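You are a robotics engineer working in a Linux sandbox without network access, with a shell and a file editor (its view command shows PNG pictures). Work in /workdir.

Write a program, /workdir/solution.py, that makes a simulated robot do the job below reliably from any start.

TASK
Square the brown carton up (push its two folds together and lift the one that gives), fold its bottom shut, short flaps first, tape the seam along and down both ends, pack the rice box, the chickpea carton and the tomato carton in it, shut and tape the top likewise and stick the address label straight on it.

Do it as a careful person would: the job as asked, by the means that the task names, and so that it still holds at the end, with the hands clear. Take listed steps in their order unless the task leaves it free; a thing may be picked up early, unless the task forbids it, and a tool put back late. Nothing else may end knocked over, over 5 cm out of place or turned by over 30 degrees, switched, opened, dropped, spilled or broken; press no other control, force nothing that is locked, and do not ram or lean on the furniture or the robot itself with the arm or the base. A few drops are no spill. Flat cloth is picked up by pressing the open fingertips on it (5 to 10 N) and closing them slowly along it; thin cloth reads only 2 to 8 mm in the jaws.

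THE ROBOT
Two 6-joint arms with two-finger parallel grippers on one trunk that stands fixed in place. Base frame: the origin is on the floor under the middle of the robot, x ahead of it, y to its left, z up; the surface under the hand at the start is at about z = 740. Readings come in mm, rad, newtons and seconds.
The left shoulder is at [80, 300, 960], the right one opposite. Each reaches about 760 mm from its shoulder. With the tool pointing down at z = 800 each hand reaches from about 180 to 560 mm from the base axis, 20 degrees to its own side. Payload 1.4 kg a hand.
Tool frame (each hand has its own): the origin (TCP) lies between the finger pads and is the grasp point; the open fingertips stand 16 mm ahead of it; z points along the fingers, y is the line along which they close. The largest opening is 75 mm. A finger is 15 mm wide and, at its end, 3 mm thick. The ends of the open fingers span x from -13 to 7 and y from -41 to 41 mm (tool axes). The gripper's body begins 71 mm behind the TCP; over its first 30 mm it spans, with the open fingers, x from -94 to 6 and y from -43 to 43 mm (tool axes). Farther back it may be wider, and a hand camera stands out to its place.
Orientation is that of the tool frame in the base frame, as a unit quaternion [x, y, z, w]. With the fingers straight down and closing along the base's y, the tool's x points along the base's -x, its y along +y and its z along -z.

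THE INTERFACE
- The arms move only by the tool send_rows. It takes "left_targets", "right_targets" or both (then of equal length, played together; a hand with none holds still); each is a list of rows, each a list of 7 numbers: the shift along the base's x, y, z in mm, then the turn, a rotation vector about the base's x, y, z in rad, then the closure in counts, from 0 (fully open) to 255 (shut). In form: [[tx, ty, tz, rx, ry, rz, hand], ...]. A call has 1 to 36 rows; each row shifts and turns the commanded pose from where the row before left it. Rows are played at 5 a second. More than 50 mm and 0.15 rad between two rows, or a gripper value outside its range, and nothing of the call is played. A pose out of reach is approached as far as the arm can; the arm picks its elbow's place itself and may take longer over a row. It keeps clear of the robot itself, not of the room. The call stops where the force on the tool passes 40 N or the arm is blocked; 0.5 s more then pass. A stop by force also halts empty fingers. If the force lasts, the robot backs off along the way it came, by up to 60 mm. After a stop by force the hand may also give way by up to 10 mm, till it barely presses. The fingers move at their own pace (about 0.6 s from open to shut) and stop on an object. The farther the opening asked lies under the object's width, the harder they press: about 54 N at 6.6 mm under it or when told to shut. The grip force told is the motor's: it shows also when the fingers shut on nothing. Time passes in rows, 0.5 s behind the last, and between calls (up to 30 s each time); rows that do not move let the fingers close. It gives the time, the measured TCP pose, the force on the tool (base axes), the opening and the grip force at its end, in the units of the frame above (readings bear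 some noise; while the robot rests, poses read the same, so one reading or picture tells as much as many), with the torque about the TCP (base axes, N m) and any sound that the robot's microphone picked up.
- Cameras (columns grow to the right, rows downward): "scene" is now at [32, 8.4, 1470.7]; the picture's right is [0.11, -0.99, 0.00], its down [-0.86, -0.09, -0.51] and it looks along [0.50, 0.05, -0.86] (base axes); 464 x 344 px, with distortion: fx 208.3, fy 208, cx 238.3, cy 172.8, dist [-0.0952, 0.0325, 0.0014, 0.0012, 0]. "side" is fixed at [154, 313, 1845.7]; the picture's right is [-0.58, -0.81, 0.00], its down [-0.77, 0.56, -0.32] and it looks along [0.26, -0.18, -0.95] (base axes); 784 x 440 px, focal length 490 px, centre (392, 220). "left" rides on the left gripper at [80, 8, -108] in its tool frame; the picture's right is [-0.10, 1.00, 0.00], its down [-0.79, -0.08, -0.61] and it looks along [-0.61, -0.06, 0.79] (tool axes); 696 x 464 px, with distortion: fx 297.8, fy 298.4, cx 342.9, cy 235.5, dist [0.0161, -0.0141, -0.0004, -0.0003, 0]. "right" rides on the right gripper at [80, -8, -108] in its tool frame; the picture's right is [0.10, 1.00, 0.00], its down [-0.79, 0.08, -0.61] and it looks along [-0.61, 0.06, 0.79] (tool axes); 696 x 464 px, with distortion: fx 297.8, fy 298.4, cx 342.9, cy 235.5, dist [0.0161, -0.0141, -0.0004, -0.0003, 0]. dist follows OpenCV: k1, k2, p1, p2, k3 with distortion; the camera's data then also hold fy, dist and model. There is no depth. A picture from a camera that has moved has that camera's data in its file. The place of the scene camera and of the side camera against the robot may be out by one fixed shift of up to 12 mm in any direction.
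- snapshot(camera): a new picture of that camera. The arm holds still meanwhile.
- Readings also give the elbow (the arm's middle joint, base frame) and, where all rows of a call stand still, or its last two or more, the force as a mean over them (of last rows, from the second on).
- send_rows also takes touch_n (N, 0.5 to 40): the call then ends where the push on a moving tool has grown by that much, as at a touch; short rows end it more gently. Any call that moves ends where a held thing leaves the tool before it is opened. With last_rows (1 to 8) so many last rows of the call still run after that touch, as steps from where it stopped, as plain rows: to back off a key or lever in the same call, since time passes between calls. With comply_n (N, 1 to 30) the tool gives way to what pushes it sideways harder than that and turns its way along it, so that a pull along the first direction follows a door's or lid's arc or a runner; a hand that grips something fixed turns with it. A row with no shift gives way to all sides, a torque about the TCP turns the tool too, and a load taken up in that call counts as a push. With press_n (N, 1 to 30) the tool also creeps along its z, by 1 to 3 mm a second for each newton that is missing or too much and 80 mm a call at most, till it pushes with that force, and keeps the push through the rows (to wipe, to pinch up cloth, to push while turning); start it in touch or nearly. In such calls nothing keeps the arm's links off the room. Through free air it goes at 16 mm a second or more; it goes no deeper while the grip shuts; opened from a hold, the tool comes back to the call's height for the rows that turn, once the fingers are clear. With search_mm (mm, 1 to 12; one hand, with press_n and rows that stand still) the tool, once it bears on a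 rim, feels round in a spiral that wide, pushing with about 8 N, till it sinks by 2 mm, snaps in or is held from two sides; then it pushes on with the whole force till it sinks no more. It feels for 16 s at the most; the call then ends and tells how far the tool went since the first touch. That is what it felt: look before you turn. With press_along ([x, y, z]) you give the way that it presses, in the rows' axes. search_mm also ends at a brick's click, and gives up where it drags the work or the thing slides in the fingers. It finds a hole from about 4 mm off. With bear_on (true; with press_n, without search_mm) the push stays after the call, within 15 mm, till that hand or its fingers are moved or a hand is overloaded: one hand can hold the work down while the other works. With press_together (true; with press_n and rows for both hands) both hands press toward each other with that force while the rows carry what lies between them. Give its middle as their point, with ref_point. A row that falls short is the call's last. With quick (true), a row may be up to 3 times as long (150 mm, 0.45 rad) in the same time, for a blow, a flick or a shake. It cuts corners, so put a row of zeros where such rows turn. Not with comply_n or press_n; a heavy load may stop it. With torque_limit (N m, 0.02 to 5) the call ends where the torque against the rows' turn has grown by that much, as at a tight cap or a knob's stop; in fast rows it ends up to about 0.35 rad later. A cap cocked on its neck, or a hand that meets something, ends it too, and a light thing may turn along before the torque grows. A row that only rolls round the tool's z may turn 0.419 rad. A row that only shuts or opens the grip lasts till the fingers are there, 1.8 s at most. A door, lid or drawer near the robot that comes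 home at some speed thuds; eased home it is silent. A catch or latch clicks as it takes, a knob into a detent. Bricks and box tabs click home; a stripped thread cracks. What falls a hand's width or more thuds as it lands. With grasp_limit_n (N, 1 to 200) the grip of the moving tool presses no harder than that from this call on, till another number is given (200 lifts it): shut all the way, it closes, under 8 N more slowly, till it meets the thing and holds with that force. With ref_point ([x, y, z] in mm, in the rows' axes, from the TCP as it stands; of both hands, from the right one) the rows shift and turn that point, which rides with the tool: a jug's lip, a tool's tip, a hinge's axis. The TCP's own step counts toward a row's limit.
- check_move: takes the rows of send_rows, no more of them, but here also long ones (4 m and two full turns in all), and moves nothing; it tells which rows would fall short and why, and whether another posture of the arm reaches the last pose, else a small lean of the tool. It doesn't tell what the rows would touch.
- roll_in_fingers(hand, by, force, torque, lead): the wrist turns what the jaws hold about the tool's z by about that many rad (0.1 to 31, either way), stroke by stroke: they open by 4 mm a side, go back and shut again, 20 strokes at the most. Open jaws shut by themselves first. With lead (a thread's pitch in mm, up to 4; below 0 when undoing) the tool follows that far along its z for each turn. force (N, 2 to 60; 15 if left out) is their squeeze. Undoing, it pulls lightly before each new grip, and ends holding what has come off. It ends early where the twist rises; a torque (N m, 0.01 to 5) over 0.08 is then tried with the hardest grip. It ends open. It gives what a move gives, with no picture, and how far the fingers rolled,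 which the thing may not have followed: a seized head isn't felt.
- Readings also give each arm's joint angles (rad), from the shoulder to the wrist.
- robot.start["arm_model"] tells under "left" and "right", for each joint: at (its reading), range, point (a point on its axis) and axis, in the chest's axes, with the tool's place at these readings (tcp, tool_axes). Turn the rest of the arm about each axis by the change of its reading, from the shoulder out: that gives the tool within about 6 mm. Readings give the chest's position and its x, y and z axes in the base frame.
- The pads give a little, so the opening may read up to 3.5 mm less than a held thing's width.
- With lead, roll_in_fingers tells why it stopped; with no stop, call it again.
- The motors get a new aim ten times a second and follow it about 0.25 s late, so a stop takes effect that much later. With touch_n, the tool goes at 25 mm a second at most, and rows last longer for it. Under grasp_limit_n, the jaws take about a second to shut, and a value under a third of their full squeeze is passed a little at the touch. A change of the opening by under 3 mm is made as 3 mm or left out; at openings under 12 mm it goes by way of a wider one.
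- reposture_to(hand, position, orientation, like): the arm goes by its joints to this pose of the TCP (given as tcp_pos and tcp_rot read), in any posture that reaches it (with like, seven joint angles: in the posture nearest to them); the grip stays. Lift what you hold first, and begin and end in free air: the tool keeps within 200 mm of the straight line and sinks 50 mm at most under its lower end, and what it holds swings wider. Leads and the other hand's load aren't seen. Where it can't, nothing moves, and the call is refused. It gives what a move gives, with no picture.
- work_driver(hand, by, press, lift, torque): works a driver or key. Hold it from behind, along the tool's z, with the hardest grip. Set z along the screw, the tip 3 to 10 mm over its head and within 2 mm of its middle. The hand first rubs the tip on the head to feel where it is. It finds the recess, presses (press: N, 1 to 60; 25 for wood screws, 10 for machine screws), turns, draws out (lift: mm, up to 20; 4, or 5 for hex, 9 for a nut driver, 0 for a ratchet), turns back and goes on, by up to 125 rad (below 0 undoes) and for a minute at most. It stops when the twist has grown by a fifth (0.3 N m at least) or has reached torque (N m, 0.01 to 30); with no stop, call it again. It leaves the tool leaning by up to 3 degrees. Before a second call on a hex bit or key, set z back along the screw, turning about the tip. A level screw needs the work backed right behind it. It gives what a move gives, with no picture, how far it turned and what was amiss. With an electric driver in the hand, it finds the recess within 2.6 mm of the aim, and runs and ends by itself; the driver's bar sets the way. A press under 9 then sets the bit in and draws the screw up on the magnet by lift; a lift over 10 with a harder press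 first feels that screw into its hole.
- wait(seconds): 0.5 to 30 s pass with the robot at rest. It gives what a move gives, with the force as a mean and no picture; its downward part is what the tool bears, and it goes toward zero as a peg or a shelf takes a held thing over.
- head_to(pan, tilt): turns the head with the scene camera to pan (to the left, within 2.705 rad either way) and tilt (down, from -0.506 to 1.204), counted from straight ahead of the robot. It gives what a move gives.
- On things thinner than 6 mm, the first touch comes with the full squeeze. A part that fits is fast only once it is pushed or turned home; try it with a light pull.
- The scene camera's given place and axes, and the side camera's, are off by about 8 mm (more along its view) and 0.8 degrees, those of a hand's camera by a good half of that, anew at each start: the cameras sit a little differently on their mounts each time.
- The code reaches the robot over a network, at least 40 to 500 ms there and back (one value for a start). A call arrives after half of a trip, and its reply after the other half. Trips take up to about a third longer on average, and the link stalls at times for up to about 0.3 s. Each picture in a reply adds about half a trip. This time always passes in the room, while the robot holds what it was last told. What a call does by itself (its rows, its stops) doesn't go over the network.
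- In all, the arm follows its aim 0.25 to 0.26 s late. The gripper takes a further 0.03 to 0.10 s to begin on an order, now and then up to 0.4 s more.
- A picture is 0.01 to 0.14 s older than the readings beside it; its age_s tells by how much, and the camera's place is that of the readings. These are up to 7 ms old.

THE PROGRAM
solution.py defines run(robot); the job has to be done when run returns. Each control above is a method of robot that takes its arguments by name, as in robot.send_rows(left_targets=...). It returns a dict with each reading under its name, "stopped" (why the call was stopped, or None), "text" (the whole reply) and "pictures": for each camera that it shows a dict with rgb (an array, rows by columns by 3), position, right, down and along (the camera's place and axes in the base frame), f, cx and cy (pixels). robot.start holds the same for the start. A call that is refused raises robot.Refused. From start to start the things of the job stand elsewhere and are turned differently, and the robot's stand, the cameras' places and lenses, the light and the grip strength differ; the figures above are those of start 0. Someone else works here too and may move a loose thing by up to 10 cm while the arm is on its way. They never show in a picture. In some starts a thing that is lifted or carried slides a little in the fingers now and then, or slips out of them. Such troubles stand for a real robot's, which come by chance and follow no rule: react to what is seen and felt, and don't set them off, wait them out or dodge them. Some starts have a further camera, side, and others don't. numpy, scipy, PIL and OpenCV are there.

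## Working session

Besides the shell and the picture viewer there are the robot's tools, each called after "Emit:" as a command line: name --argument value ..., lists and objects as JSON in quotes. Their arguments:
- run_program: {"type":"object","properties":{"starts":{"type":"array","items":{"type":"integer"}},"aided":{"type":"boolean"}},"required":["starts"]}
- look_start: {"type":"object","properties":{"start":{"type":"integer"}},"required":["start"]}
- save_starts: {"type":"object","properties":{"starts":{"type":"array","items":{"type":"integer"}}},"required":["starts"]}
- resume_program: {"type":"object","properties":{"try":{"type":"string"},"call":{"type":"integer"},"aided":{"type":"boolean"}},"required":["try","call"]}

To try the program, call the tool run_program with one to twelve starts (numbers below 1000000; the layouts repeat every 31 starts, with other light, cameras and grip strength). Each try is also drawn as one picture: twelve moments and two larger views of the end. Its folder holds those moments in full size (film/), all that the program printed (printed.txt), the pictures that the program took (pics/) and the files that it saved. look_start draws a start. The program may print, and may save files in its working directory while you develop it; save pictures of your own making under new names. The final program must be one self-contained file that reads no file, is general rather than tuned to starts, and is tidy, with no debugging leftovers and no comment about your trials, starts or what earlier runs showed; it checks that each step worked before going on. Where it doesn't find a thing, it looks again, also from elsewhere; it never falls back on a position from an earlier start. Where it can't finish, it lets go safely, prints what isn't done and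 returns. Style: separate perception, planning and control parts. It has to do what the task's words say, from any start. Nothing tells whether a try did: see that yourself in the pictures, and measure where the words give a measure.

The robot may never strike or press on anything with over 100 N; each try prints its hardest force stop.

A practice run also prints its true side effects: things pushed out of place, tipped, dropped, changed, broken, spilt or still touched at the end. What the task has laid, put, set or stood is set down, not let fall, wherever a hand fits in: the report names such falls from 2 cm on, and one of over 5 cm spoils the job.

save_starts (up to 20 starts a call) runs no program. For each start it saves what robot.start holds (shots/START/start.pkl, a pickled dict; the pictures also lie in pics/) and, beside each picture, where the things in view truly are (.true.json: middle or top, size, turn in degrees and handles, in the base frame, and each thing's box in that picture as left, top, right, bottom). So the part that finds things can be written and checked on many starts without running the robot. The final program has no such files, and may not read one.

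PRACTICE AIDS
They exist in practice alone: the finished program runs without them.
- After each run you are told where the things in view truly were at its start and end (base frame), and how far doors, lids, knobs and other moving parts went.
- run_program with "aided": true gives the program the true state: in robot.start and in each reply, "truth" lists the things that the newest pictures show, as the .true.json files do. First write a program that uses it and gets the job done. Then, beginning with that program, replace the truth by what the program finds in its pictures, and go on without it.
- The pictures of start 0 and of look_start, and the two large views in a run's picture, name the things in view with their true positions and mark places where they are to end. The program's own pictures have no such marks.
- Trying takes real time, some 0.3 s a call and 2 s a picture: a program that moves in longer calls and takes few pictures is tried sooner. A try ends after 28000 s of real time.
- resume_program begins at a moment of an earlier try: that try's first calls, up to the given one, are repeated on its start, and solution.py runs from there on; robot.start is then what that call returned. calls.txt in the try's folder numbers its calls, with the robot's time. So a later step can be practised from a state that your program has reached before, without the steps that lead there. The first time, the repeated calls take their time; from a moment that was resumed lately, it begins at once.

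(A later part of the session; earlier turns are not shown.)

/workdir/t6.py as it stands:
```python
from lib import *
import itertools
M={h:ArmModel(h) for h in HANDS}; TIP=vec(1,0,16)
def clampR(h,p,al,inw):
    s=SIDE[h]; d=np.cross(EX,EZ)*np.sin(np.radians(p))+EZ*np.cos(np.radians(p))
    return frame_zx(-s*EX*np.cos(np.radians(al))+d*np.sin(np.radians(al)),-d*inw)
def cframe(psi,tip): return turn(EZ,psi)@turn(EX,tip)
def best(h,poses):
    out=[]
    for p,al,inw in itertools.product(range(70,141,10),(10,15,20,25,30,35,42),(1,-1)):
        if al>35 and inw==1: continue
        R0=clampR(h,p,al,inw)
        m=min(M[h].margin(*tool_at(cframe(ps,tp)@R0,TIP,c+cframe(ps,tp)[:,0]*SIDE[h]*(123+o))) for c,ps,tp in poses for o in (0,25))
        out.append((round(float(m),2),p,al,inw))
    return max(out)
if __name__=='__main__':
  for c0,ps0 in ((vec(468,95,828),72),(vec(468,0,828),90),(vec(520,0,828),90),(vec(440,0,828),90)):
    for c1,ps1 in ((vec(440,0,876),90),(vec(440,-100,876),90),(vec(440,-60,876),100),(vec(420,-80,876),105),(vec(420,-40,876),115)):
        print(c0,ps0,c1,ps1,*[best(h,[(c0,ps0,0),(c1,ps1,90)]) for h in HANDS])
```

```bash
cd /workdir && cat dev.py; ls runs | tail -15; cat bo.sh; cat ev.py; cat /tmp/t6.py
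```

```text
# ---- development hooks
import pickle, os, sys
np.set_printoptions(precision=1, suppress=True, linewidth=200)
DEV = dict(n=0, truth={}, last_truth={}, log=[])
_LOG = None
_print = print
def print(*a, **k):
    global _LOG
    if _LOG is None: _LOG = open('log.txt', 'w')
    _print(*a, **k, file=_LOG, flush=True)
def _trace(s, part):
    DEV['n'] += 1
    o = s.read
    extra = [l for l in o['text'].split('\n') if not l.startswith(('stops so far', 'clock', 'left_', 'right_', 'chest', 'head pan')) and 'joints allow' not in l]
    out = '%3d t%5.1f' % (DEV['n'], o['clock'])
    for h in part:
        p, R = s.pose(h)
        out += ' | %s %s e%s r%s F%s o%.1f' % (h[0], np.round(s.aim[h][0]).astype(int), p - s.aim[h][0], np.round(np.degrees(rotvec(R @ s.aim[h][1].T))).astype(int), np.round(s.force(h)).astype(int), s.opening(h))
    print(out.replace('  ', ' ').replace('[ ', '['), _short(' ; '.join(extra))[:300])
    DEV['log'].append((DEV['n'], {k: v for k, v in o.items() if k not in ('pictures', 'text')}, dict(s.aim), dict(s.closure)))
    if not DRY: pickle.dump(DEV['log'], open('reads.pkl', 'wb'))
def _seen(s, camera, reply):
    DEV['n'] += 1
    for t in reply.get('truth', []) or []:
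        DEV['truth'][t['name']] = t
    DEV['last_truth'] = {t['name']: t for t in reply.get('truth', []) or []}
    pic = reply['pictures'][camera]
    if DRY: return
    cv2.imwrite('p%03d_%s.jpg' % (DEV['n'], camera), pic['rgb'][:, :, ::-1] if camera in ('scene', 'side') else pic['rgb'][::-1, ::-1, ::-1], [1, 92])
    pickle.dump(dict(pic=pic, truth=DEV['last_truth'], tag=DEV.pop('tag', {}), room=room_state(s.room), held=dict(s.held), read={k: v for k, v in s.read.items() if k not in ('pictures', 'text', 'arm_model')}), open('p%03d_%s.pkl' % (DEV['n'], camera), 'wb'))
    print('%3d picture %s' % (DEV['n'], camera))
Hands.trace = _trace
Hands.seen = _seen
def _tilt(s, part):
    if DEV.get('tilts') and not DRY and abs(part[-1][1][2, 1]) > 0.02:
        s.picture('scene'); T = DEV['last_truth']; out = []
        for w in ('front', 'back'):
            a, b = (T.get('brown carton %s %s flap' % (w, e)) for e in ('top', 'bottom'))
            if a and b: d = np.array(b['pivot']) - a['pivot']; out.append(round(np.degrees(np.arctan2(d[2], -d[0]))))
        print('     tilt', out, 'h', round(part[-1][0][2] - TABLE), 'turn', round(np.degrees(np.arcsin(part[-1][1][2, 1]))), angles(T))
Hands.tilt = _tilt
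def _short(t):
    import re
    t = re.sub(r'stopped in row (\d+) \((\w)\w+ hand\): the force on the tool changed by as much.*?tool got', r'TOUCH\1\2', t)
    t = t.replace(' (the readings are from after the stop); the commanded pose is now the measured one', '').replace('the force on the tool passed its limit at', 'FORCE')
    return t.replace(' hand out of reach, approached as far as the arm can', ' OUT').replace(' (1 is at the shoulder)', '')
DRY = 'dry' in os.getcwd()
if DRY: Strip.correct = lambda *a: 0; Hands.span = lambda s: 250; Job.arrived = lambda *a: None; Hands.bear = lambda s, h, p, f: s.go(h, p); Hands.heard = lambda s: 'rip'; Squaring.span = lambda *a: 0
LOCAL = {'': ('centre', (0, 0, -86.75)), ' back wall': ('centre', (0, 0, 86.75)), ' left wall': ('centre', (121.75, 0, 0)), ' right wall': ('centre', (-121.75, 0, 0))}
for _e, _k in ((' top flap', -1), (' bottom flap', 1)):
    LOCAL.update({' front' + _e: ('pivot', (0, 50.5 * _k, -86.75)), ' back' + _e: ('pivot', (0, 50.5 * _k, 86.75)), ' left' + _e: ('pivot', (121.75, 47 * _k, 0)), ' right' + _e: ('pivot', (-121.75, 47 * _k, 0))})
def true_carton(T, c):
    """the carton c moved to where the truth has it; and the worst misfit"""
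    pairs = []
    for n, (key, loc) in LOCAL.items():
        t = T.get('brown carton' + n)
        if t is None: continue
        loc = np.array(loc, float)
        if c.flat:
            k = (loc[2] + 86.75) / 173.5; loc = vec(np.clip(loc[0], -120, 120) - 170 * k, loc[1], 0)
        pairs.append((loc, np.array(t[key])))
        if 'front' in n or 'back' in n:
            if 'flap' in n: a = np.array(t['axis']); a = a * np.sign(a @ c.left); pairs += [(loc + EX * k, np.array(t[key]) + a * k) for k in (-120, 120)]
    if len(pairs) < 2: return None, 0
    A = np.array([turn(EX, c.tip) @ a for a, b in pairs]); B = np.array([b for a, b in pairs])
    a, b = A - A.mean(0), B - B.mean(0)
    psi = np.degrees(np.arctan2(np.sum(a[:, 0] * b[:, 1] - a[:, 1] * b[:, 0]), np.sum(a[:, :2] * b[:, :2])))
    R = turn(EZ, psi); new = c.but(xy=B.mean(0) - R @ A.mean(0), psi=psi)
    return new, np.abs(new.centre + A @ R.T - B).max()
def angles(T):
    return ' '.join('%s=%d' % (''.join(w[0] for w in n.split()[2:]), t['now']) for n, t in sorted(T.items()) if 'now' in t)
EDGES = np.array([(545,368,235),(552,356,228),(528,469,284),(583,406,332),(570,358,288),(659,227,276),(680,339,320),(583,266,280),(649,341,324),(689,317,300),(538,325,228),(592,394,268),(608,245,296),(734,218,378),(542,345,276),(584,454,284),(577,229,228),(618,220,270),(504,272,288),(570,258,272),(658,221,268),(635,267,268),(674,339,336),(639,257,304),(606,314,270),(520,308,240),(564,332,232),(571,268,276),(669,275,328),(620,358,328),(629,171,284)])
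TNAME = {GUN: 'red tape gun', FEEDER: 'address label'}
def _count(s): DEV['n'] += 1
def _told(s, name, x, *a):
    t = DEV['last_truth'].get(TNAME.get(name, name)); err = ''
    if t: err = 'ERR %s %d' % (vec(x[0], x[1], x[3]) - t['centre'], wrap(x[2] - t['yaw'], 180 if name in ITEMS else 360))
    print('   saw', name[:4], np.round(x[:3]).astype(int), [round(float(v), 2) for v in a if np.isscalar(v)], err)
def _told_carton(s, c, x, score, mean, found):
    DEV['fits'] = DEV.get('fits', []) + [(c, x, score, mean, found)]
def _report(s, kind, result):
    T = DEV['last_truth']; fits = DEV.pop('fits', []); c = fits[result][0] if kind == 'C' and result is not None else max(fits, key=lambda f: f[2])[0]
    new, miss = true_carton(T, c) if T else (None, 0)
    print('   %s=%s tip %d' % (kind, result, c.tip), c.centre[:2], '%.1f' % c.psi, 'skew %d' % c.skew if c.skew else '', c.long if max(c.long) else '', ' '.join('(%d %.2f %.2f)' % f[2:] for f in fits),
          'ERR %s %.1f miss %d' % ((c.centre - new.centre)[:2], c.psi - new.psi, miss) if new else '', angles(T))
    return result
_find_carton, _carton_moved = Eyes.find_carton, Eyes.carton_moved
Eyes.find_carton = lambda s, *a: _report(s, 'C', _find_carton(s, *a))
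Eyes.carton_moved = lambda s: _report(s, 'moved', _carton_moved(s))
def _told_roller(s, carton, place, contrast):
    T = DEV['last_truth']; tr = true_roller(s.hands, carton, T) if T else None; new = true_carton(T, carton)[0] if T else None
    print('     ROLLER seen', carton.offsets(place), round(float(contrast), 2), 'true', tr, 'carton off', new and carton.offsets(new.centre)[:2], new and round(new.psi - carton.psi, 1))
def _peek(s):
    s.scene(); T = DEV['last_truth']
    if T:
        new, miss = true_carton(T, s.room.carton)
        print('   peek', new and s.room.carton.offsets(new.centre)[:2], new and round(new.psi - s.room.carton.psi, 1), 'tilt', T.get('brown carton', {}).get('tilt'), angles(T))
Eyes.count, Eyes.told, Eyes.told_carton, Eyes.told_roller, Eyes.peek = _count, _told, _told_carton, _told_roller, _peek
class DryEyes:
    def __init__(s, H, room): s.H, s.room, s.mounts, s.labelled = H, room, {}, False
    def check_hand(s, hand): pass
    def survey(s):
        T = {t['name']: t for t in s.H.robot.start['truth']}; room = s.room
        for n in list(ITEMS) + [GUN, FEEDER]: t = T[TNAME.get(n, n)]; room.poses[n] = np.array(t['centre']), turn(EZ, t['yaw'])
        room.carton = true_carton(T, Carton((0, 0), 90, flat=True))[0]
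        room.edge = float(min(EDGES, key=lambda e: np.linalg.norm(room.poses[FEEDER][0][:2] - e[:2]))[2])
        print('   edge', room.edge)
    def find(s, n): pass
    def on_table(s, n): return True
    def close_up(s, hand, n):
        s.H.robot.width = 0 if n == FEEDER else 2 * s.room.parts(n)[0].half[1] - 1
        return s.room.poses[n]
    def share(s, hand, colour, solid): return 0.2
    def find_carton(s, *states):
        if states: s.room.carton = states[0]
        return 0
    def carton_moved(s): return False
    def find_roller(s, *a): return None
    def taped_share(s): return 1.0
    def find_label(s):
        was, s.labelled = s.labelled, True
        return 1 if was else None
    def peek(s): pass
def true_roller(H, c, T):
    g = compose(H.pose('right'), inverse(TAPING_GRASP)); t = T.get('red tape gun')
    if not t or 'handles' not in t: return None
    d = unit(np.array(t['handles'][0]) - t['centre']); d0 = unit(g[1] @ vec(-93.2, -17.6, 0)); Rt = Rot.from_rotvec(np.cross(d0, d)).as_matrix() @ g[1]
    return (true_carton(T, c)[0] or c).offsets(np.array(t['centre']) + Rt @ ROLLER)
def roller(strip, plan):
    if not DRY: print('     roller', plan.roller(strip.hands.pose('right')), 'off', plan.offset)
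if DRY: Eyes = DryEyes
def room_state(room):
    return dict(vars(room), carton=room.carton and {k: getattr(room.carton, k) for k in ('centre', 'psi', 'tip', 'flat', 'shut', 'short', 'long', 'skew')})
def load_room(room, st):
    vars(room).update(st); c = st['carton'] and dict(st['carton'])
    if c: c['tip'] = int(c['tip'])
    room.carton = c and Carton(c.pop('centre'), **c)
    return room
def mark(J, k, label=''):
    st = dict(k=k, hands={k: v for k, v in vars(J.hands).items() if k not in ('robot', 'room', 'read')}, room=room_state(J.room), holding=J.holding, gun_home=J.gun_home, packing=J.packing,
              workplace=J.workplace and (J.workplace.flat.centre, J.workplace.keep_clear, J.workplace.flat.psi), truth=DEV['truth'], eyes={k: v for k, v in vars(J.eyes).items() if k not in ('H', 'hands', 'room')})
    pickle.dump(st, open('state%03d.pkl' % DEV['n'], 'wb')); print('=== MARK', DEV['n'], 'step', k, label, 't', round(J.hands.read['clock']))
def resume(robot, run, call):
    import glob
    J = Job(robot); d = glob.glob('/workdir/runs/%s*' % run)[0]; st = pickle.load(open(d + '/state%03d.pkl' % call, 'rb'))
    vars(J.hands).update(st['hands']); load_room(J.room, st['room']); J.holding, J.gun_home, DEV['truth'] = st['holding'], st['gun_home'], st['truth']; vars(J.eyes).update(st['eyes']); J.packing = st['packing']
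    if st['workplace']: J.workplace = Workplace.__new__(Workplace); J.workplace.flat = Carton(st['workplace'][0], st['workplace'][2], flat=True); J.workplace.keep_clear = st['workplace'][1]; f = J.workplace.flat; m = f.centre + f.left * Squaring.OUTSIDE; J.workplace.side = Carton(m, f.psi, skew=18); J.workplace.standing = f.but(flat=False, tip=90, xy=(min(m[0], max(435, J.room.edge + 92)), m[1]))
    DEV['log'] = [x for x in pickle.load(open(d + '/reads.pkl', 'rb')) if x[0] <= call]; DEV['n'] = call
    return J, st['k']
def steps(J, first=0, last=99, tries=3):
    for k, (name, step) in list(enumerate(J.steps() + [('gun back', J.return_gun)]))[first:last + 1]:
        mark(J, k, name); J.persist(step, tries)
    mark(J, k + 1, 'end')
def run(robot):
    import traceback
    try: exp(robot)
    except BaseException: print('!!! ' + traceback.format_exc()[-700:])
076_start203
076_start204
076_start205
076_start206
076_start207
077_start208
077_start209
077_start210
077_start211
077_start212
077_start213
077_start214
077_start215
077_start216
077_start217
#!/bin/bash
# batch overview: bo.sh 077
for d in /workdir/runs/$1*; do echo -n "$(basename $d | sed 's/.*start//'): "; grep -E "MARK|!!! [A-Z]|NO RIP|SLIP|taped|   label" $d/log.txt | sed -E 's/=== MARK ([0-9]+) step ([0-9]+).* t ([0-9]+)/#\2@\1/; s/!!! (Failure|Dropped)//; s/SLIP.*/SLIP/; s/ +/ /g' | tr '\n' ' ' | sed -E 's/(#[0-9]+@[0-9]+ )+(#[0-9]+@[0-9]+)/\2/g'; echo; done
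import sys; sys.path.insert(0,'/workdir')
exec(open('/workdir/lib.py').read())
import pickle,builtins
class FH(Hands):
    def __init__(s,d,room):
        s.read=d['read']; s.room=room; s.held=d['held']; s.d=d
        class R: head_to=lambda *a,**k:None
        s.robot=R()
    def picture(s,cam): return s.d['pic']
def load_room(st):
    room=Room(); vars(room).update(st); room.poses=dict(room.poses); c=st['carton'] and dict(st['carton'])
    room.carton=c and Carton(c.pop('centre'),**c); return room
Eyes.count=lambda s:None
LAST={}
Eyes.told=lambda s,name,x,*a: LAST.update(x=np.array(x),a=[float(v) for v in a if np.isscalar(v)])
Eyes.told_carton=lambda s,*a: LAST.setdefault('fits',[]).append(a)
Eyes.told_roller=lambda s,*a:None
def eyes_at(run,n):
    d=pic(run,n); room=load_room(d['room']); E=Eyes(FH(d,room),room)
    sts=sorted(glob.glob(rundir(run)+'/state*.pkl')); st=pickle.load(open(sts[1],'rb'))
    vars(E).update(st['eyes']); E.pan=0.0
    return E,d
def draw(view,solids,im=None,col=(0,255,0),z=1):
    if im is None: im=cv2.resize(np.clip(view.rgb[...,::-1],0,255).astype(np.uint8),None,fx=z,fy=z,interpolation=cv2.INTER_CUBIC)
    for s in solids: cv2.polylines(im,[cv2.convexHull(np.round((view.project(s)+0.5)*z-0.5).astype(np.int32))],True,col,1)
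    return im
def evim(e,z=1): return cv2.resize(cv2.cvtColor((e*127+128).clip(0,255).astype(np.uint8),cv2.COLOR_GRAY2BGR),None,fx=z,fy=z,interpolation=cv2.INTER_NEAREST)
exec(open('/workdir/ev.py').read())
import sys
ims=[]
for a in sys.argv[1:]:
    r,n=a.split(':'); E,d=eyes_at(r,int(n)); view,col=E.hand_view('left'); t=d['truth'].get('address label')
    im=draw(view,[],z=1)
    if t: draw(view,[s for _,ss in appearance(FEEDER,(np.array(t['centre']),turn(EZ,t['yaw'])),None) for s in ss],im,(0,255,0))
    ims.append(im)
while len(ims)%3: ims.append(ims[0]*0)
cv2.imwrite('/workdir/v/a.png',np.vstack([np.hstack(ims[k:k+3]) for k in range(0,len(ims),3)]))
```

```bash
cd /workdir && sed -n '1,160p' src/15_plans.py
```

```text
# ---------------------------------------------------------------- planning: grasps, places and paths

def fitness(hand, poses, opening, boxes, held=NOTHING):
    """1 for poses well within reach and clear of the boxes, 0 or less for those that are not."""
    margin = reach(hand, poses) / 0.2
    if margin <= 0:
        return margin
    return min(1.0, margin, clearance(spheres_at(hand, poses, opening, held), boxes) / 25)


class Plan:
    """fit: the lowest score among the choices made; the plan can be played if that is above zero.
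    A plan for the carton has paths for both hands, which begin in free air with the fingers at its opening."""
    fit, opening = 1.0, 0.0

    def choose(self, candidates, score):
        top, choice = max(((score(c), c) for c in candidates), key=lambda pair: pair[0])
        self.fit = min(self.fit, top)
        return choice

    def checked(self):
        print('    plan', type(self).__name__, round(self.fit, 2))  # DEV
        if self.fit <= 0:
            raise Failure("no way found for " + type(self).__name__.lower())
        return self


def fittest(plans, enough=0.7):
    """The first plan that fits well, or else the best."""
    tried = []
    for plan in plans:
        if plan.fit >= enough:
            return plan
        tried.append(plan)
    return max(tried, key=lambda plan: plan.fit)


def between(start, goal, k):
    """The carton on its way from one place to another."""
    return start.but(xy=start.centre + (goal.centre - start.centre) * k, psi=start.psi + (goal.psi - start.psi) * k)


def leaning(hand, point, lean):
    """A tool orientation that points down, leaning away from the arm's shoulder."""
    return turn(EZ, heading(point - ARM[hand].base)) @ turn(EY, -lean) @ frame(-EZ, EY)


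def along_seam(hand, carton, tilt, lean):
    """A tool that comes from its own end of the carton, tilted from upright, with the camera outward."""
    outward = carton.left * SIDE[hand]
    return turn(carton.left, -lean) @ frame_zx(-EZ - outward * np.tan(np.radians(tilt)), outward)


def pressed(pose, force):
    """A waypoint at which the fingertips push down."""
    return pose[0], pose[1], [(-EZ * force, TIP)]


# ---- things in one hand

def grasp_from_above(point, lean, yaw=0):
    """A tool pose in a lying thing's frame that closes across the thing's y; with no yaw the camera is towards -x."""
    return np.array(point, float), turn(EZ, yaw) @ turn(EY, -lean) @ frame(-EZ, EY)


TAPING_GRASP = grasp_from_above((-45, -17, -5), 0, 180)


def grasps_of(room, name):
    if name == GUN:
        return [grasp_from_above((-80, -17, -3), lean) for lean in (10, 20, 30, 0)] + [TAPING_GRASP]
    return [grasp_from_above((0, 0, room.sizes[name][2] / 2 - 12), lean, yaw) for lean in (5, 15, 25, 35) for yaw in (0, 180)]


def grasp_fitness(room, name, pose, grasp):
    tool = compose(pose, grasp)
    others = room.boxes(name, "table") if room.carton_in_way else room.boxes(name, "table", "carton")
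    return fitness(HAND_FOR[name], [tool, raised(tool, 60), drawn_back(tool, 60)], 75, others)


def best_fitness(room, name, pose, grasps):
    return max(grasp_fitness(room, name, pose, grasp) for grasp in grasps)


class Taking(Plan):
    def __init__(self, room, name, grasp):
        self.grasp, self.fit = grasp, grasp_fitness(room, name, room.poses[name], grasp)


class Moving(Plan):
    """A grasp that serves both where a thing is and where it is to go."""

    def __init__(self, room, name, place):
        self.place = place
        self.grasp = self.choose(grasps_of(room, name), lambda g: min(
            grasp_fitness(room, name, pose, g) for pose in (room.poses[name], place)))


def working_grasps(room, name):
    """The grasps by which a thing can do its part."""
    if name == GUN:
        return [TAPING_GRASP]
    upright = room.imagined(Carton((450, 0), 90, tip=270, shut=1, short=Carton.SPREAD))
    return [option[1] for option in Packing.options(upright, name) if option[0] > 0.65]


def parking(room, name, working, keep_clear, for_now=False):
    """The move to the nearest place that is clear of some spheres and where a working grasp is easy, or for now any."""
    now, hand, others = room.poses[name], HAND_FOR[name], room.boxes(name, "table")
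    taking = best_fitness(room, name, now, grasps_of(room, name))
    if taking <= 0.05:
        raise Failure("the %s is out of reach" % name)
    places = [(vec(x, SIDE[hand] * y, now[0][2]), turn(EZ, yaw)) for x in range(280, 660, 20) for y in range(240, 740, 20)
              for yaw in range(-180, 180, 15)]
    places.sort(key=lambda p: np.linalg.norm(p[0] - now[0]) + 30 * np.linalg.norm(p[1] - now[1]))
    makeshift = [(0.3, grasps_of(room, name), 25), (0.15, grasps_of(room, name), 14)]
    for least, wanted, gap in [(0.7, working, 25), (0.3, working, 25)] + makeshift * for_now:
        for place in places:
            parts = [part.moved(place) for part in room.parts(name)]
            if parts[len(parts) // 2].corners()[:, 0].min() < room.edge + 10:
                continue
            grasps = [g for g in wanted if reach(hand, [compose(place, g)]) > 0.2 * least]
            if not grasps or clearance(keep_clear, parts) < gap or clearance(room.spheres(name, place), others) < gap + 10:
                continue
            if best_fitness(room, name, place, grasps) > least:
                plan = Moving(room, name, place)
                if plan.fit > min(least, taking) / 2:
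                    return plan
    raise Failure("no free place for the " + name)


class Fetching(Plan):
    """Fingertips pressed on top of a thing slide it to where it can be grasped, by a wanted grasp if that can be."""
    PUSH, PULL = 12.0, 7.0

    def __init__(self, room, name, wanted):
        hand, (p, R), part = HAND_FOR[name], room.poses[name], room.parts(name)[name == GUN]
        top, others = p + R @ (part.centre + EZ * part.half[2]), room.boxes(name, "table")
        lying = room.spheres(name, (p, R))

        def worth(shift):
            gap = clearance(lying + np.append(shift, 0) * vec(0.4, 0.7, 1)[:, None, None], others)
            if gap < min(10, clearance(lying, others)) or top[0] + shift[0] < room.edge + 90:
                return -1.0
            return min(0.7, gap / 60 + 0.3, max(best_fitness(room, name, (p + shift, R), wanted), best_fitness(
                room, name, (p + shift, R), grasps_of(room, name)) / 2)) - np.linalg.norm(shift) / 2000

        def path(choice):
            tool = leaning(hand, top, choice[0]) @ turn(EZ, choice[1])
            return [tool_at(tool, top + shift * k) for k in (0, 0.2, 0.6, 1.1)]

        shift = self.choose([turn(EZ, a) @ EX * d for a in range(90, 271, 15) for d in range(60, 320, 30)], worth)
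        self.pull = unit(shift) * self.PULL - EZ * self.PUSH
        self.path = path(self.choose(itertools.product(range(0, 60, 5), (-90, 0, 90)), lambda c: min(0.6, fitness(
            hand, path(c) + [raised(path(c)[0], 50)], 0, others)) - c[0] / 300 + abs(c[1]) / 9000))


# ---- opening the carton
```

```bash
cd /workdir && sed -n '238,358p;615,655p' src/15_plans.py
```

```text
# ---- the carton between both hands

class Clamping(Plan):
    """A way of holding the carton between both hands by its end walls, and the poses of the line between them."""
    OUTSIDE = 26.0
    SLACK = 9.0  # the hands come no closer than by this while they hold it

    def follow(self, start, goal, spot, marks):
        """Takes a spot (y, z) of the carton through marks: the share of the travel, the height and the hands' turn."""
        first, last = (c.centre + c.axes @ vec(0, *spot) - EZ * TABLE for c in (start, goal))

        def pose(share, height, angle):
            return (vec(*(first + (last - first) * share)[:2], TABLE + height),
                    turn(EZ, start.psi + (goal.psi - start.psi) * min(share, 1)) @ turn(EX, angle))

        marks = np.array([(0, first[2], 0), *marks, (1, last[2], marks[-1][2])])
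        travel = start.distance(start.but(xy=start.centre + last - first, psi=goal.psi))
        counts = [int(np.ceil(step.max() / 14)) or 6 for step in np.abs(np.diff(marks, axis=0)) * vec(travel, 1, 2.5)]
        self.goal, self.overhang, self.ends = goal, start.overhang(150), (pose(*marks[0]), pose(*marks[-1]))
        self.way = [pose(*mark) for a, b, n in zip(marks, marks[1:], counts) for mark in np.linspace(a, b, n + 1)[1:]][:-1]

    @property
    def paths(self):
        return {hand: [self.at(hand, self.ends[0], gap) for gap in (self.gap(hand) + 12, 8)] for hand in HANDS}

    def at(self, hand, pose, outside=0.0):
        return compose(pose, tool_at(self.tools[hand], EX * SIDE[hand] * (Carton.END + outside)))

    def gap(self, hand):
        return self.OUTSIDE + self.overhang * (hand == "right")

    def sweep(self, hand):
        return [self.at(hand, pose) for pose in self.way[::3]] + \
               [self.at(hand, self.ends[0], self.gap(hand)), self.at(hand, self.ends[1], self.OUTSIDE)]

    def spheres(self):
        return np.vstack([spheres_at(hand, self.sweep(hand), self.opening).reshape(-1, 4) for hand in HANDS])


class Standing(Clamping):
    """Open fingers, flat on the end walls, keep the limp carton square while they carry it or stand it bottom up."""
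    opening, force, SLACK = 60.0, 10.0, 17.0

    def __init__(self, room, goal):
        start, boxes, self.tools = room.carton, room.boxes("carton"), {}
        cartons = [start.but(tip=tip) for tip in np.linspace(start.tip, goal.tip, 7 if goal.tip > start.tip else 2)]

        def score(choice):
            pitch, spot, splay = choice[0], vec(0, 0, choice[1]), choice[2]
            back = turn(EX, pitch + start.tip) @ EZ
            self.follow(start, goal, spot[1:], [(k, (c.centre + c.axes @ spot)[2] - TABLE + 20, c.tip - start.tip)
                                                for k, c in zip(np.linspace(0, 1, len(cartons)), cartons)])
            for h in HANDS:
                self.tools[h] = frame_zx(-SIDE[h] * EX + back * np.tan(np.radians(splay)), -back)
            return min(min(0.5, fitness(h, self.sweep(h), self.opening, boxes)) for h in HANDS) - spot[2] / 400 - (splay - 14) / 100

        score(self.choose(itertools.product(range(85, 125, 5), (0, 20, 40), (14,)) if goal.tip > start.tip else
                          itertools.product(range(90, 130, 10), (0,), (14, 20, 26, 32)), score))


class Carrying(Clamping):
    """Closed fingertips carry the carton, or let it swing a quarter turn, by a spot from which it hangs as it is to rest."""
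    SPOTS = {90: (16, 0), 180: (-13, -30), 270: (-10, 0), 360: (-13, 30)}
    TUMBLES = {(90, 180): ((0, -60), [(0.1, 165, 20), (0.35, 200, 45), (0.45, 217, 55), (0.8, 192, 55), (1.2, 176, 55)]),
               (180, 270): ((-36, 30), [(1, 100, 35), (1, 126, 60), (1, 126, 60)]),
               (360, 270): ((-36, -30), [(1, 100, -35), (1, 126, -60), (1, 126, -60)])}

    def __init__(self, room, goal):
        start, boxes, self.tools = room.carton, room.boxes("carton"), {}
        self.force = 7.5 if all(name in room.poses for name in ITEMS) else 10.0
        spot = self.SPOTS[start.tip]
        height = (start.centre + start.axes @ vec(0, *spot))[2] - TABLE + 14
        self.follow(start, goal, *self.TUMBLES.get((start.tip, goal.tip), (spot, [(0, height, 0), (1, height, 0)])))
        for hand in HANDS:
            def score(choice):
                lean, swing = choice
                self.tools[hand] = turn(EZ, swing) @ turn(EX, -lean) @ frame(-EZ - EX * SIDE[hand] * np.tan(np.radians(50)), EX)
                return fitness(hand, self.sweep(hand), 0, boxes) - abs(lean - 30) / 1000 - abs(swing) / 200

            swings = (0, -20, 20) if abs(start.psi - goal.psi) > 20 else (0,)
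            score(self.choose(itertools.product(range(-20, 110, 10), swings), score))


class Workplace(Plan):
    """A place where the flat carton can be squared and stood up, and the spheres that have to be free for that."""
    PLACES = [((x, y), psi) for y, psi in ((0, 90), (25, 95), (55, 100), (-20, 90)) for x in (472, 455, 440, 420, 400, 380)]
    ZONE = Box((480, -70, TABLE + 22), (300, 540, 44)).spheres()  # stays free for the squared carton

    def __init__(self, room, xy, psi):
        side = self.side = Carton(xy, psi, skew=18)
        self.flat = side.but(xy=side.centre - side.left * Squaring.OUTSIDE, flat=True)
        self.standing = Carton((min(xy[0], max(435, room.edge + 92)), xy[1]), psi, tip=90)
        room = room.imagined(room.carton, GUN, *ITEMS)
        plans = Squaring(room.imagined(self.flat)), Standing(room.imagined(side), self.standing)
        lane = np.vstack([between(room.carton, self.flat, k).box.spheres() for k in (0, 0.5, 1)])
        feeder = [part.moved(room.poses[FEEDER]) for part in FEEDER_PARTS]
        self.fit = min(plans[0].fit, 1.3 * plans[1].fit, Creasing(room.imagined(self.standing), (-22, 90, 170)).fit,
                       clearance(lane, feeder) / 15 + 0.5, (xy[0] - room.edge - 70) / 20)
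        sweeps = [spheres_at(hand, plans[0].sweep(hand), 0).reshape(-1, 4) for hand in HANDS] + [plans[1].spheres()]
        self.keep_clear = np.vstack([self.ZONE, lane, np.vstack(sweeps) + vec(0, 0, 0, 10)])


class Turning(Plan):
    """Where the carton stands bottom up, lies on its side and stands upright when it is turned over in two quarters."""
    PLACES = [(x, y) for y in (0, -30, -60, -90) for x in (455, 475, 435, 495, 515, 535)]

    def __init__(self, room, xy):
        x, y = xy
        self.side = room.carton.but(xy=xy, psi=90, tip=180)
        self.first = self.side.but(xy=(max(x - 45, room.edge + 80), y), tip=90)
        self.upright = self.side.but(xy=(x - 15, y), tip=270)
        self.fit = (x - room.edge - 140) / 20
        for start, goal in ((self.first, self.side), (self.side, self.upright), (room.carton, self.first)):
            if self.fit > 0:
                self.fit = min(self.fit, Carrying(room.imagined(start), goal).fit)


# ---- flaps



class Labelling(Plan):
    """The left hand pinches the label's free end and lays it on the near half of the top; the right one presses it down."""
    ACROSS, PITCH, DEPTH = -36.0, 30.0, 15.0

    def __init__(self, room):
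        c = self.carton = room.carton
        self.place = c.point(0, self.ACROSS, c.rim), turn(EZ, heading(-c.ahead))

        def score(choice):
            self.pitch, self.roll = choice
            taking = [self.taking(room.poses[FEEDER], *at) for at in ((0, 0), (0, 70), (60, 30))]
            return min(fitness("left", taking, 30, room.boxes(FEEDER)),
                       fitness("left", [self.laying(5), self.laying(90)], 0, room.boxes("carton"))) - self.pitch / 300

        score(self.choose(itertools.product((10, 20, 30, 40), (1, -1)), score))

    def pinch(self, pitch):
        """The left tool in the label's frame."""
        return tool_at(turn(EX, -pitch) @ frame(EY, EZ * self.roll), EY * (self.DEPTH - LABEL[1] / 2))

    def taking(self, label, back=0.0, height=0.0):
        p, R = compose(label, self.pinch(self.pitch))
        return p - label[1][:, 1] * back + EZ * height, R

    def laying(self, height, back=0.0):
        p, R = compose(self.place, self.pinch(self.PITCH))
        return p + EZ * height + self.carton.left * back, R

    def pressing(self, along, across):
        c = self.carton
        return tool_at(along_seam("right", c, 30, 10), c.point(along, self.ACROSS + across, c.rim))


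REST = {h: (vec(135, SIDE[h] * 565, 990), turn(EZ, SIDE[h] * 74) @ frame(vec(0.3, 0, -1), EY)) for h in HANDS}
```

```bash
cd /workdir && ls runs/077_start213 | grep -v "^p[0-9]\|^state" ; ls runs/077_start213/film; cat runs/077_start213/printed.txt | tail -30; tail -60 runs/077_start213/log.txt | cut -c1-220
```

```text
calls.txt
film
film.png
log.txt
pics
printed.txt
reads.pkl
solution.py
00_0s.png
01_356s.png
02_580s.png
03_746s.png
04_843s.png
05_899s.png
06_973s.png
07_1008s.png
08_1042s.png
09_1067s.png
10_1129s.png
11_1177s.png
522 t1092.3 | r [457 -166 888] e[1.  0.5 -0.9] r[0 0 0] F[0 0 0] o0.0 
523 t1093.6 | r [412 -166 879] e[1.1 0.7 -1.6] r[0 0 0] F[1 1 0] o0.0 
524 t1095.2 | r [412 -165 866] e[0. 0. 0.] r[0 0 0] F[-1 0 0] o0.0 TOUCH1r
525 t1096.3 | r [412 -165 888] e[0.3 -0.2 -0.9] r[0 0 0] F[0 -1 -1] o0.0 
526 t1097.7 | r [411 -124 879] e[-0. -0.3 0.9] r[0 0 0] F[0 -2 0] o0.0 
527 t1099.3 | r [412 -124 868] e[0. 0. 0.] r[0 0 0] F[0 0 0] o0.0 TOUCH1r
528 t1100.5 | r [412 -124 890] e[0.1 0. -1.4] r[0 0 0] F[-1 0 -1] o0.0 
529 t1101.8 | r [455 -123 879] e[0.5 -1. -0.5] r[0 0 0] F[-2 -1 0] o0.0 
530 t1103.4 | r [455 -124 867] e[0. 0. 0.] r[0 0 0] F[-2 0 0] o0.0 TOUCH1r
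531 t1104.5 | r [455 -124 889] e[0.4 0.5 -2. ] r[0 0 0] F[0 -1 0] o0.0 
532 t1105.9 | r [454 -81 879] e[-0.2 -0. -1.3] r[0 0 0] F[0 1 0] o0.0 
533 t1107.5 | r [454 -81 868] e[0. 0. 0.] r[0 0 0] F[-1 -1 1] o0.0 TOUCH1r
534 t1108.6 | r [454 -81 890] e[0.3 -0.8 -1.3] r[0 0 0] F[0 -1 -1] o0.0 
535 t1109.9 | r [410 -82 879] e[2.4 -1.7 -1.1] r[0 0 0] F[2 1 -1] o0.0 
536 t1111.5 | r [412 -84 867] e[0. 0. 0.] r[0 0 0] F[-2 -1 2] o0.0 TOUCH1r
537 t1112.8 | r [412 -84 917] e[1.5 1.4 -1.7] r[0 0 0] F[-1 0 -1] o0.0 
538 t1118.8 | r [135 -565 990] e[-1.1 -1.9 0.8] r[0 0 0] F[0 0 -1] o0.0 
539 picture scene
   C=0 tip 270 [ 471.9 -115.5] 91.2   (1638 0.52 0.97)  
540 picture scene
   label [  4.3 -20.    1.1] 0.84
=== MARK 540 step 15 gun back t 1119
    plan Carrying 1.0
541 t1125.0 | l [464 58 812] e[0.5 -1.3 0.2] r[0 0 0] F[0 -1 0] o0.0 
542 t1128.8 | r [471 -289 812] e[0.5 0.4 1. ] r[0 0 0] F[-2 1 1] o0.0 
543 picture scene
   moved=False tip 270 [ 471.5 -115.3] 91.0   (1704 0.54 0.97) (1704 0.54 0.97) ERR [ 2.3 -0.7] 0.0 miss 2 bbf=90 btf=90 bw=92 fbf=90 ftf=90 lbf=89 ltf=96 lw=87
544 t1130.6 | l [465 28 812] e[0.1 1.1 -0.9] r[0 0 0] F[-1 1 1] o0.0 | r [471 -259 812] e[-0.6 0.5 -0.7] r[0 0 0] F[1 -1 0] o0.0 
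545 t1132.7 | l [467 12 808] e[0. 0. 0.] r[0 0 0] F[-1 6 3] o0.0 | r [475 -248 805] e[0. 0. 0.] r[0 0 0] F[-1 -8 1] o0.0 
546 t1134.3 | l [468 31 812] e[0. 0. 0.] r[0 0 0] F[0 6 -1] o0.0 | r [476 -227 814] e[0. 0. 0.] r[0 0 0] F[-1 -10  1] o0.0 
547 t1135.8 | l [472 49 803] e[0. 0. 0.] r[0 0 0] F[-1 10 3] o0.0 | r [480 -206 804] e[0. 0. 0.] r[0 0 0] F[-1 -12  5] o0.0 
548 t1136.9 | l [472 50 802] e[0. 0. 0.] r[0 0 0] F[-2 11 7] o0.0 | r [481 -206 801] e[0. 0. 0.] r[0 0 0] F[-1 -11  4] o0.0 
   spans [236 235 233 233]
549 t1139.2 | l [468 98 812] e[-3.7 -12.5  3.5] r[-3 -1 -2] F[1 0 0] o0.0 | r [468 -249 812] e[-14.  19.2  7.5] r[6 3 2] F[-1 1 0] o0.0 
550 picture scene
   C=0 tip 270 [469.3 -74.1] 89.3   (1651 0.52 0.93) ERR [ 2.5 -2.8] 0.1 miss 2 bbf=90 btf=90 bw=92 fbf=90 ftf=90 lbf=89 ltf=96 lw=87 rtf=89
551 t1145.2 | l [135 565 990] e[0.8 2.4 -1.5] r[0 0 0] F[0 1 0] o0.0 
552 t1149.3 | r [135 -565 990] e[0.5 0.3 -1.5] r[0 0 0] F[0 0 0] o0.0 
553 picture scene
   saw tape [ 418 -581   29] [0.77] ERR [-0.7  8.9 -0. ] 0
    plan Moving 1.0
554 t1154.9 | r [345 -642 841] e[-1.2 -2.  2.1] r[0 0 0] F[-1 2 0] o59.6 
555 picture right
   saw tape [ 420 -594   30] [0.79, 0.91] ERR [ 1.4 -4.5  0.3] 1
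556 t1156.6 | r [352 -654 814] e[-0.  1.2 -0.2] r[0 0 0] F[0 1 0] o59.6 
557 picture right
   saw tape [ 420 -594   30] [0.78, 0.88] ERR [ 0.6 -3.8 -0.3] 0
558 t1158.7 | r [359 -648 766] e[1.9 -0.1 -0.2] r[0 0 0] F[-1 2 0] o59.6 
559 t1160.8 | r [359 -648 766] e[1.5 -0.8 -0.1] r[0 0 0] F[2 -1 4] o22.0 
560 t1162.4 | r [364 -647 839] e[-3.1 -3.5 -5.4] r[-1 2 0] F[-1 2 -4] o21.6 
561 t1166.1 | r [432 -318 834] e[-9.8 -1.1 -4.5] r[0 2 1] F[2 0 -4] o21.6 
562 t1167.7 | r [432 -318 781] e[-8.1 -1.2 -1.4] r[0 2 0] F[-1 0 -4] o21.6 
563 t1169.3 | r [430 -319 767] e[0. 0. 0.] r[0 0 0] F[0 0 -1] o21.6 TOUCH1r
   rests 1.0000052242608035
564 t1171.0 | r [430 -319 767] e[-2.5 -0.2 0.6] r[0 0 0] F[0 1 0] o59.6 
565 t1172.4 | r [422 -319 841] e[-3.3 -0.6 -1.2] r[0 1 0] F[0 0 -1] o59.6 
566 t1176.7 | r [135 -565 990] e[0.7 -0.1 2.7] r[0 0 0] F[0 0 1] o59.6 
567 picture scene
   saw tape [ 506 -299    0] [0.54] 
=== MARK 567 step 16 end t 1177
```

View /workdir/runs/077_start213/film.png

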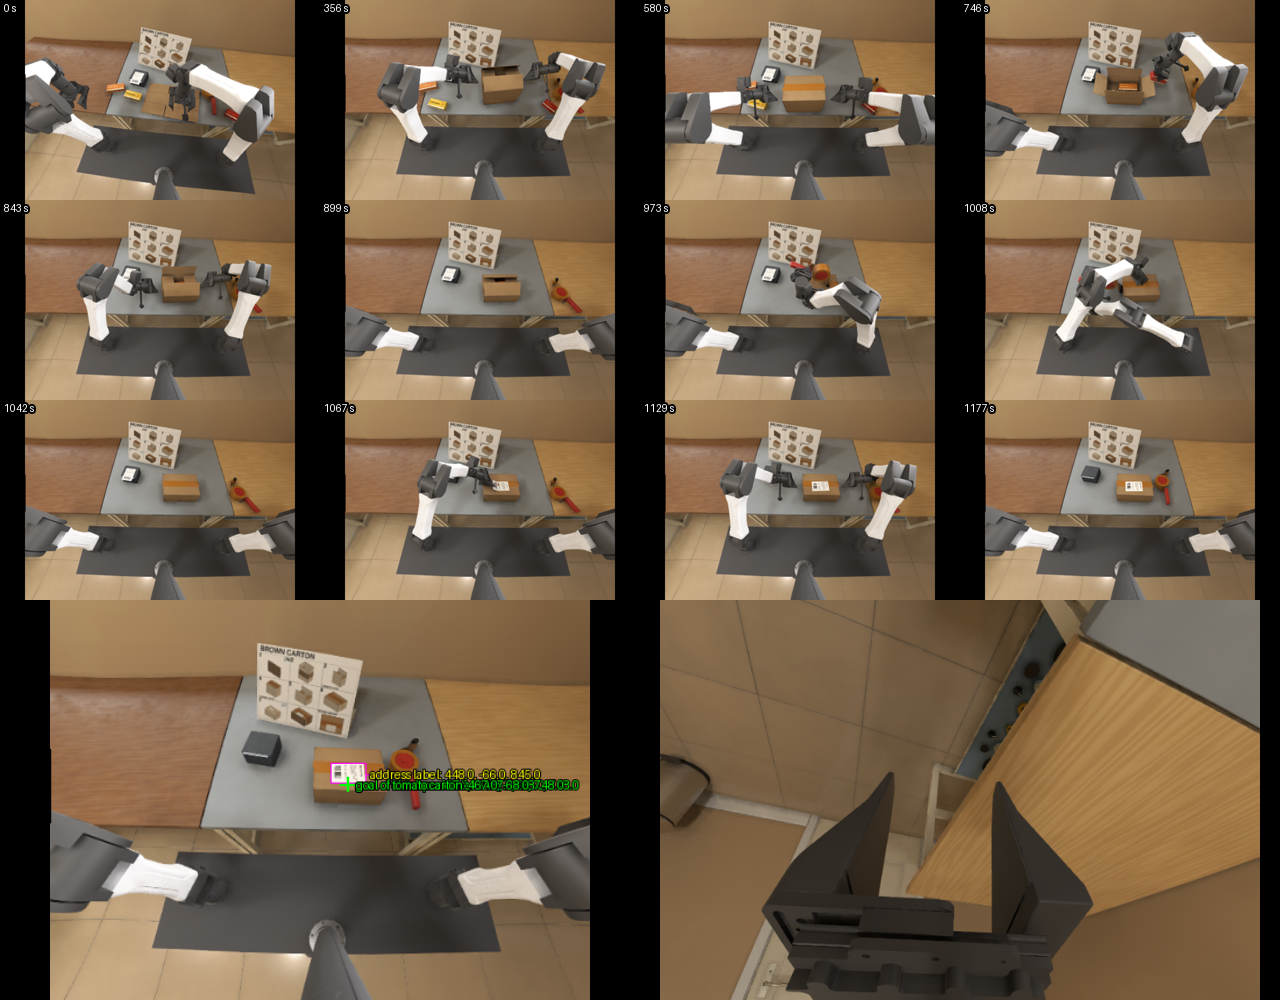

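```bash
cd /workdir && cp -r src src_v8 && sed -n '536,615p' src/15_plans.py; grep -n "roller\|ROLLER\|!!!" runs/077_start208/log.txt | cut -c1-170 | head -50
```

```text
# ---- tape and label

class Taping(Plan):
    """The gun's roller goes up the right wall, along the seam and down the left wall; the left hand steadies the carton."""
    WALL, TAIL, FIRST_NOSE = Carton.END + ROLLER_RADIUS, 50.0, -18.0
    RIGHT_WALL, TOP, LEFT_WALL = (7.0, 0), (0, 9.0), (-7.0, 0)  # the roller's push to the left and down
    PLACES = [((462, -112), 95.5), ((480, -100), 98), ((490, -90), 100)]
    ROLLER_IN_TOOL = compose(inverse(TAPING_GRASP), (ROLLER, np.eye(3)))[0]
    USUAL_OFFSET = (0.0, 0.0, 10.0)  # where the readings put the roller less where it is: along, across, up

    def __init__(self, room):
        self.room, self.carton = room, room.carton
        self.offset = vec(*self.USUAL_OFFSET)
        self.gun = room.spheres(GUN, inverse(TAPING_GRASP))
        self.ahead = self.choose((0, 30, 60, 90), lambda c: min(1, reach("right", [self.beside(-35, c)]) / 0.15) - c / 1000)
        self.level, self.hold = self.beyond_gun()
        self.stops = [(-40, 0), (-40, 58), (15, 58), (62, (58 + self.level) / 2), (Carton.END - 14, self.level)]  # along, nose
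        first = [self.at(-self.WALL - 20, height, self.FIRST_NOSE) for height in (-self.TAIL, 25)]
        top = [self.at(along, ROLLER_RADIUS, nose) for along, nose in self.stops]
        self.fit = min(self.fit, fitness("right", first + top, 24, room.boxes("carton", GUN), self.gun),
                       reach("left", [self.on_seam(80, 56), self.on_seam(0, 40)]) / 0.2)

    def at(self, along, height, nose, press=(0, 0)):
        """A waypoint by the roller's place, the nose's angle from straight down, and the push to the left and down."""
        c = self.carton
        u = -EZ * np.cos(np.radians(nose)) - c.left * np.sin(np.radians(nose))
        R = np.column_stack([u, np.cross(-c.ahead, u), -c.ahead])
        gun = tool_at(R, c.point(*(vec(along, 0, c.rim + height) + self.offset)), ROLLER)
        return compose(gun, TAPING_GRASP) + ([(c.left * press[0] - EZ * press[1], self.ROLLER_IN_TOOL)],)

    def beside(self, height, ahead=None):
        """The waypoint with the roller at a height over the table, to the right of the carton."""
        p, R, _ = self.at(-self.WALL - 75, TABLE + ROLLER_RADIUS + height - self.carton.rim, self.FIRST_NOSE)
        return p + self.carton.ahead * (self.ahead if ahead is None else ahead), R

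    def roller(self, tool):
        """Where the roller is at a pose of the tool: along, across, up."""
        return self.carton.offsets(tool[0] + tool[1] @ self.ROLLER_IN_TOOL) - self.offset

    def off(self, tool):
        """The tool's pose with the gun drawn away from the carton, wherever it was."""
        along, _, height = self.roller(tool)
        return tool[0] + self.carton.left * (40 * np.sign(along) if height < 0 else -30) + EZ * 110, tool[1]

    def on_seam(self, height, tilt):
        """The open left fingers, one on each long flap."""
        c = self.carton
        return tool_at(along_seam("left", c, tilt, 0), c.point(50, 0, c.rim + height))

    def bracing(self, pose):
        """The waypoint at which the left fingertips hold the carton against the roller on the left wall."""
        return pose + ([(self.carton.left * 4 - EZ * 18, TIP)],)

    def beyond_gun(self):
        """The nose's angle at the last corner, and the left fingertips on the far flap with the arm passing over the gun."""
        c, guns = self.carton, {}
        for level in (100, 94, 88, 82, 76):
            last = [self.at(Carton.END - 10, 25, level), self.at(self.WALL + 10, 14, level - 3),
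                    self.at(self.WALL + 10, -self.TAIL - 5, level - 13)]
            aimed = ARM["right"].pushing(*self.at(self.WALL, -self.TAIL, level - 13, self.LEFT_WALL))
            guns[level] = (spheres_at("right", last, 24, self.gun), spheres_at("right", [aimed], 24)[0],
                           fitness("right", last, 24, self.room.boxes("carton", GUN), self.gun))

        def pose(along, swing, lean, roll):
            point = c.point(along, 55, c.rim)
            return tool_at(turn(EZ, swing) @ leaning("left", point, lean) @ turn(EZ, roll), point)

        def score(choice):
            (gun, right, fit), hold = guns[choice[0]], pose(*choice[1:])
            fit = min(fit, reach("left", [hold, raised(hold, 35)]) / 0.25)
            if fit <= 0:
                return fit
            s, left = spheres_at("left", [hold, ARM["left"].pushing(*self.bracing(hold))], 0)
            return min(fit, clearance(s[2 * len(FINGER):], [c.body()]) / 20, (gap_between(s, gun).min() - 10) / 45,
                       (gap_between(left, right) - 25) / 45, gap_between(whole_arm("left", left), whole_arm("right", right)) / 40)

        choice = self.choose(itertools.product(guns, (-40, -10, 20), (-20, 0), (25, 32, 39, 46), (45, 90)), score)
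        self.choice = choice  # DEV
        return choice[0], pose(*choice[1:])

300:     roller [-205.1   63.7 -175.8] off [0.  0.  3.8]
302:     ROLLER seen [-217.1   66.7 -175.8] 0.76 true [-216.6   70.5 -174.8] carton off [-3.2 -3. ] -0.3
309:     roller [-157.8    0.3   -0.9] off [12.  -3.   3.8]
311:     ROLLER seen [-156.3   -2.7   -0.9] 0.77 true [-156.3    0.4   -0.5] carton off [-3.2 -4. ] -0.3
313:     roller [-156.9    0.2  -50.6] off [10.5 -0.   3.8]
315:     roller [-133.1    2.1  -50.1] off [10.5 -0.   3.8]
317:     roller [-128.    -1.8  -47.5] off [10.5 -0.   3.8]
319:     roller [-134.1   -1.2  -14.9] off [18.  -0.   3.8]
321:     roller [-137.7    0.3   -4.1] off [18.  -0.   3.8]
323:     roller [-102.2    0.2   20.6] off [18.  -0.   3.8]
325:     roller [-103.1    5.1   13.9] off [18.  -0.   3.8]
327:     roller [-109.3    0.8    9.2] off [18.  -0.   3.8]
329:     ROLLER seen [-101.8    2.3   12. ] 0.97 true [-101.     8.7   13.6] carton off [-3.  -6.1] -0.3
331:     roller [-54.5  -0.8   5.5] off [10.5 -1.5  1. ]
337:     roller [-32.4  -3.6  -7.1] off [10.5 -1.5  1. ]
339:     roller [-32.3  -3.7  -7.2] off [10.5 -1.5  1. ]
341:     roller [-39.4  -0.9   9.1] off [ 10.5  -1.5 -18.2]
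343:     ROLLER seen [-34.9  -0.9  12. ] 1.27 true [-33.4  -0.1  12. ] carton off [-3.3 -4. ] -0.3
345:     roller [ 7.9 -2.  12.6] off [  6.   -1.5 -21.2]
347:     roller [ 7.9 -2.  12.6] off [  6.   -1.5 -21.2]
349:     ROLLER seen [ 6.4 -2.  12. ] 1.38 true [ 7.2 -2.3 12.4] carton off [-3.2 -4. ] -0.3
351:     roller [59.4 -1.  10.1] off [  7.5  -1.5 -20.6]
353:     roller [59.3 -1.9  9.6] off [  7.5  -1.5 -20.6]
355:     ROLLER seen [65.3 -3.4 12. ] 1.32 true [66.3 -3.4 12.4] carton off [-3.2 -4. ] -0.3
357:     roller [106.7  -1.4  10.8] off [  1.5   0.  -23. ]
359:     roller [106.8  -1.4  10.8] off [  1.5   0.  -23. ]
362:!!! Failure('the roller is not on the carton')
392:     roller [-205.9   95.3 -175.8] off [0.  0.  3.2]
394:     ROLLER seen [-216.4   98.3 -175.8] 0.83 true [-218.6   99.4 -174.8] carton off [-1.5 -3.3] 0.0
401:     roller [-157.8   -1.7   -0.8] off [10.5 -3.   3.2]
403:     ROLLER seen [-160.8   -4.7   -0.8] 0.81 true [-161.3   -3.9   -0.4] carton off [-1.6 -0.5] 0.1
405:     roller [-157.4   -2.1  -49.7] off [13.5  0.   3.2]
407:     roller [-133.5    0.8  -49. ] off [13.5  0.   3.2]
409:     roller [-129.2   -2.2  -47.4] off [13.5  0.   3.2]
411:     roller [-134.1   -3.   -14. ] off [19.8  0.   3.2]
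413:     roller [-137.7   -1.3   -2.2] off [19.8  0.   3.2]
415:     roller [-100.7   -1.5   22.9] off [19.8  0.   3.2]
417:     roller [-102.4    0.3   13.3] off [19.8  0.   3.2]
419:     roller [-109.    -2.5    9. ] off [19.8  0.   3.2]
421:     ROLLER seen [-100.   -1.   12.] 0.95 true [-99.1  -1.3  13.6] carton off [-1.8 -0.3] 0.1
423:     roller [-54.2  -4.1   5.4] off [10.8 -1.5  0.3]
429:     roller [-29.8  -6.   -6.8] off [10.8 -1.5  0.3]
431:     roller [-29.6  -4.5  -6.8] off [10.8 -1.5  0.3]
433:     roller [-36.3  -1.2   9.2] off [ 10.8  -1.5 -18.5]
435:     ROLLER seen [-30.3  -1.2  12. ] 1.31 true [-30.8  -4.2  12.8] carton off [-1.9 -3.5] 0.3
437:     roller [ 9.6 -3.8 12.6] off [  4.8  -1.5 -21.4]
439:     roller [ 9.6 -3.8 12.6] off [  4.8  -1.5 -21.4]
441:     ROLLER seen [ 8.1 -5.3 12. ] 1.3 true [ 6.6 -5.2 13.1] carton off [-1.5 -3.5] 0.1
443:     roller [59.9 -2.9  9.9] off [  6.3   0.  -20.8]
445:     roller [59.9 -2.9  9.9] off [  6.3   0.  -20.8]
```

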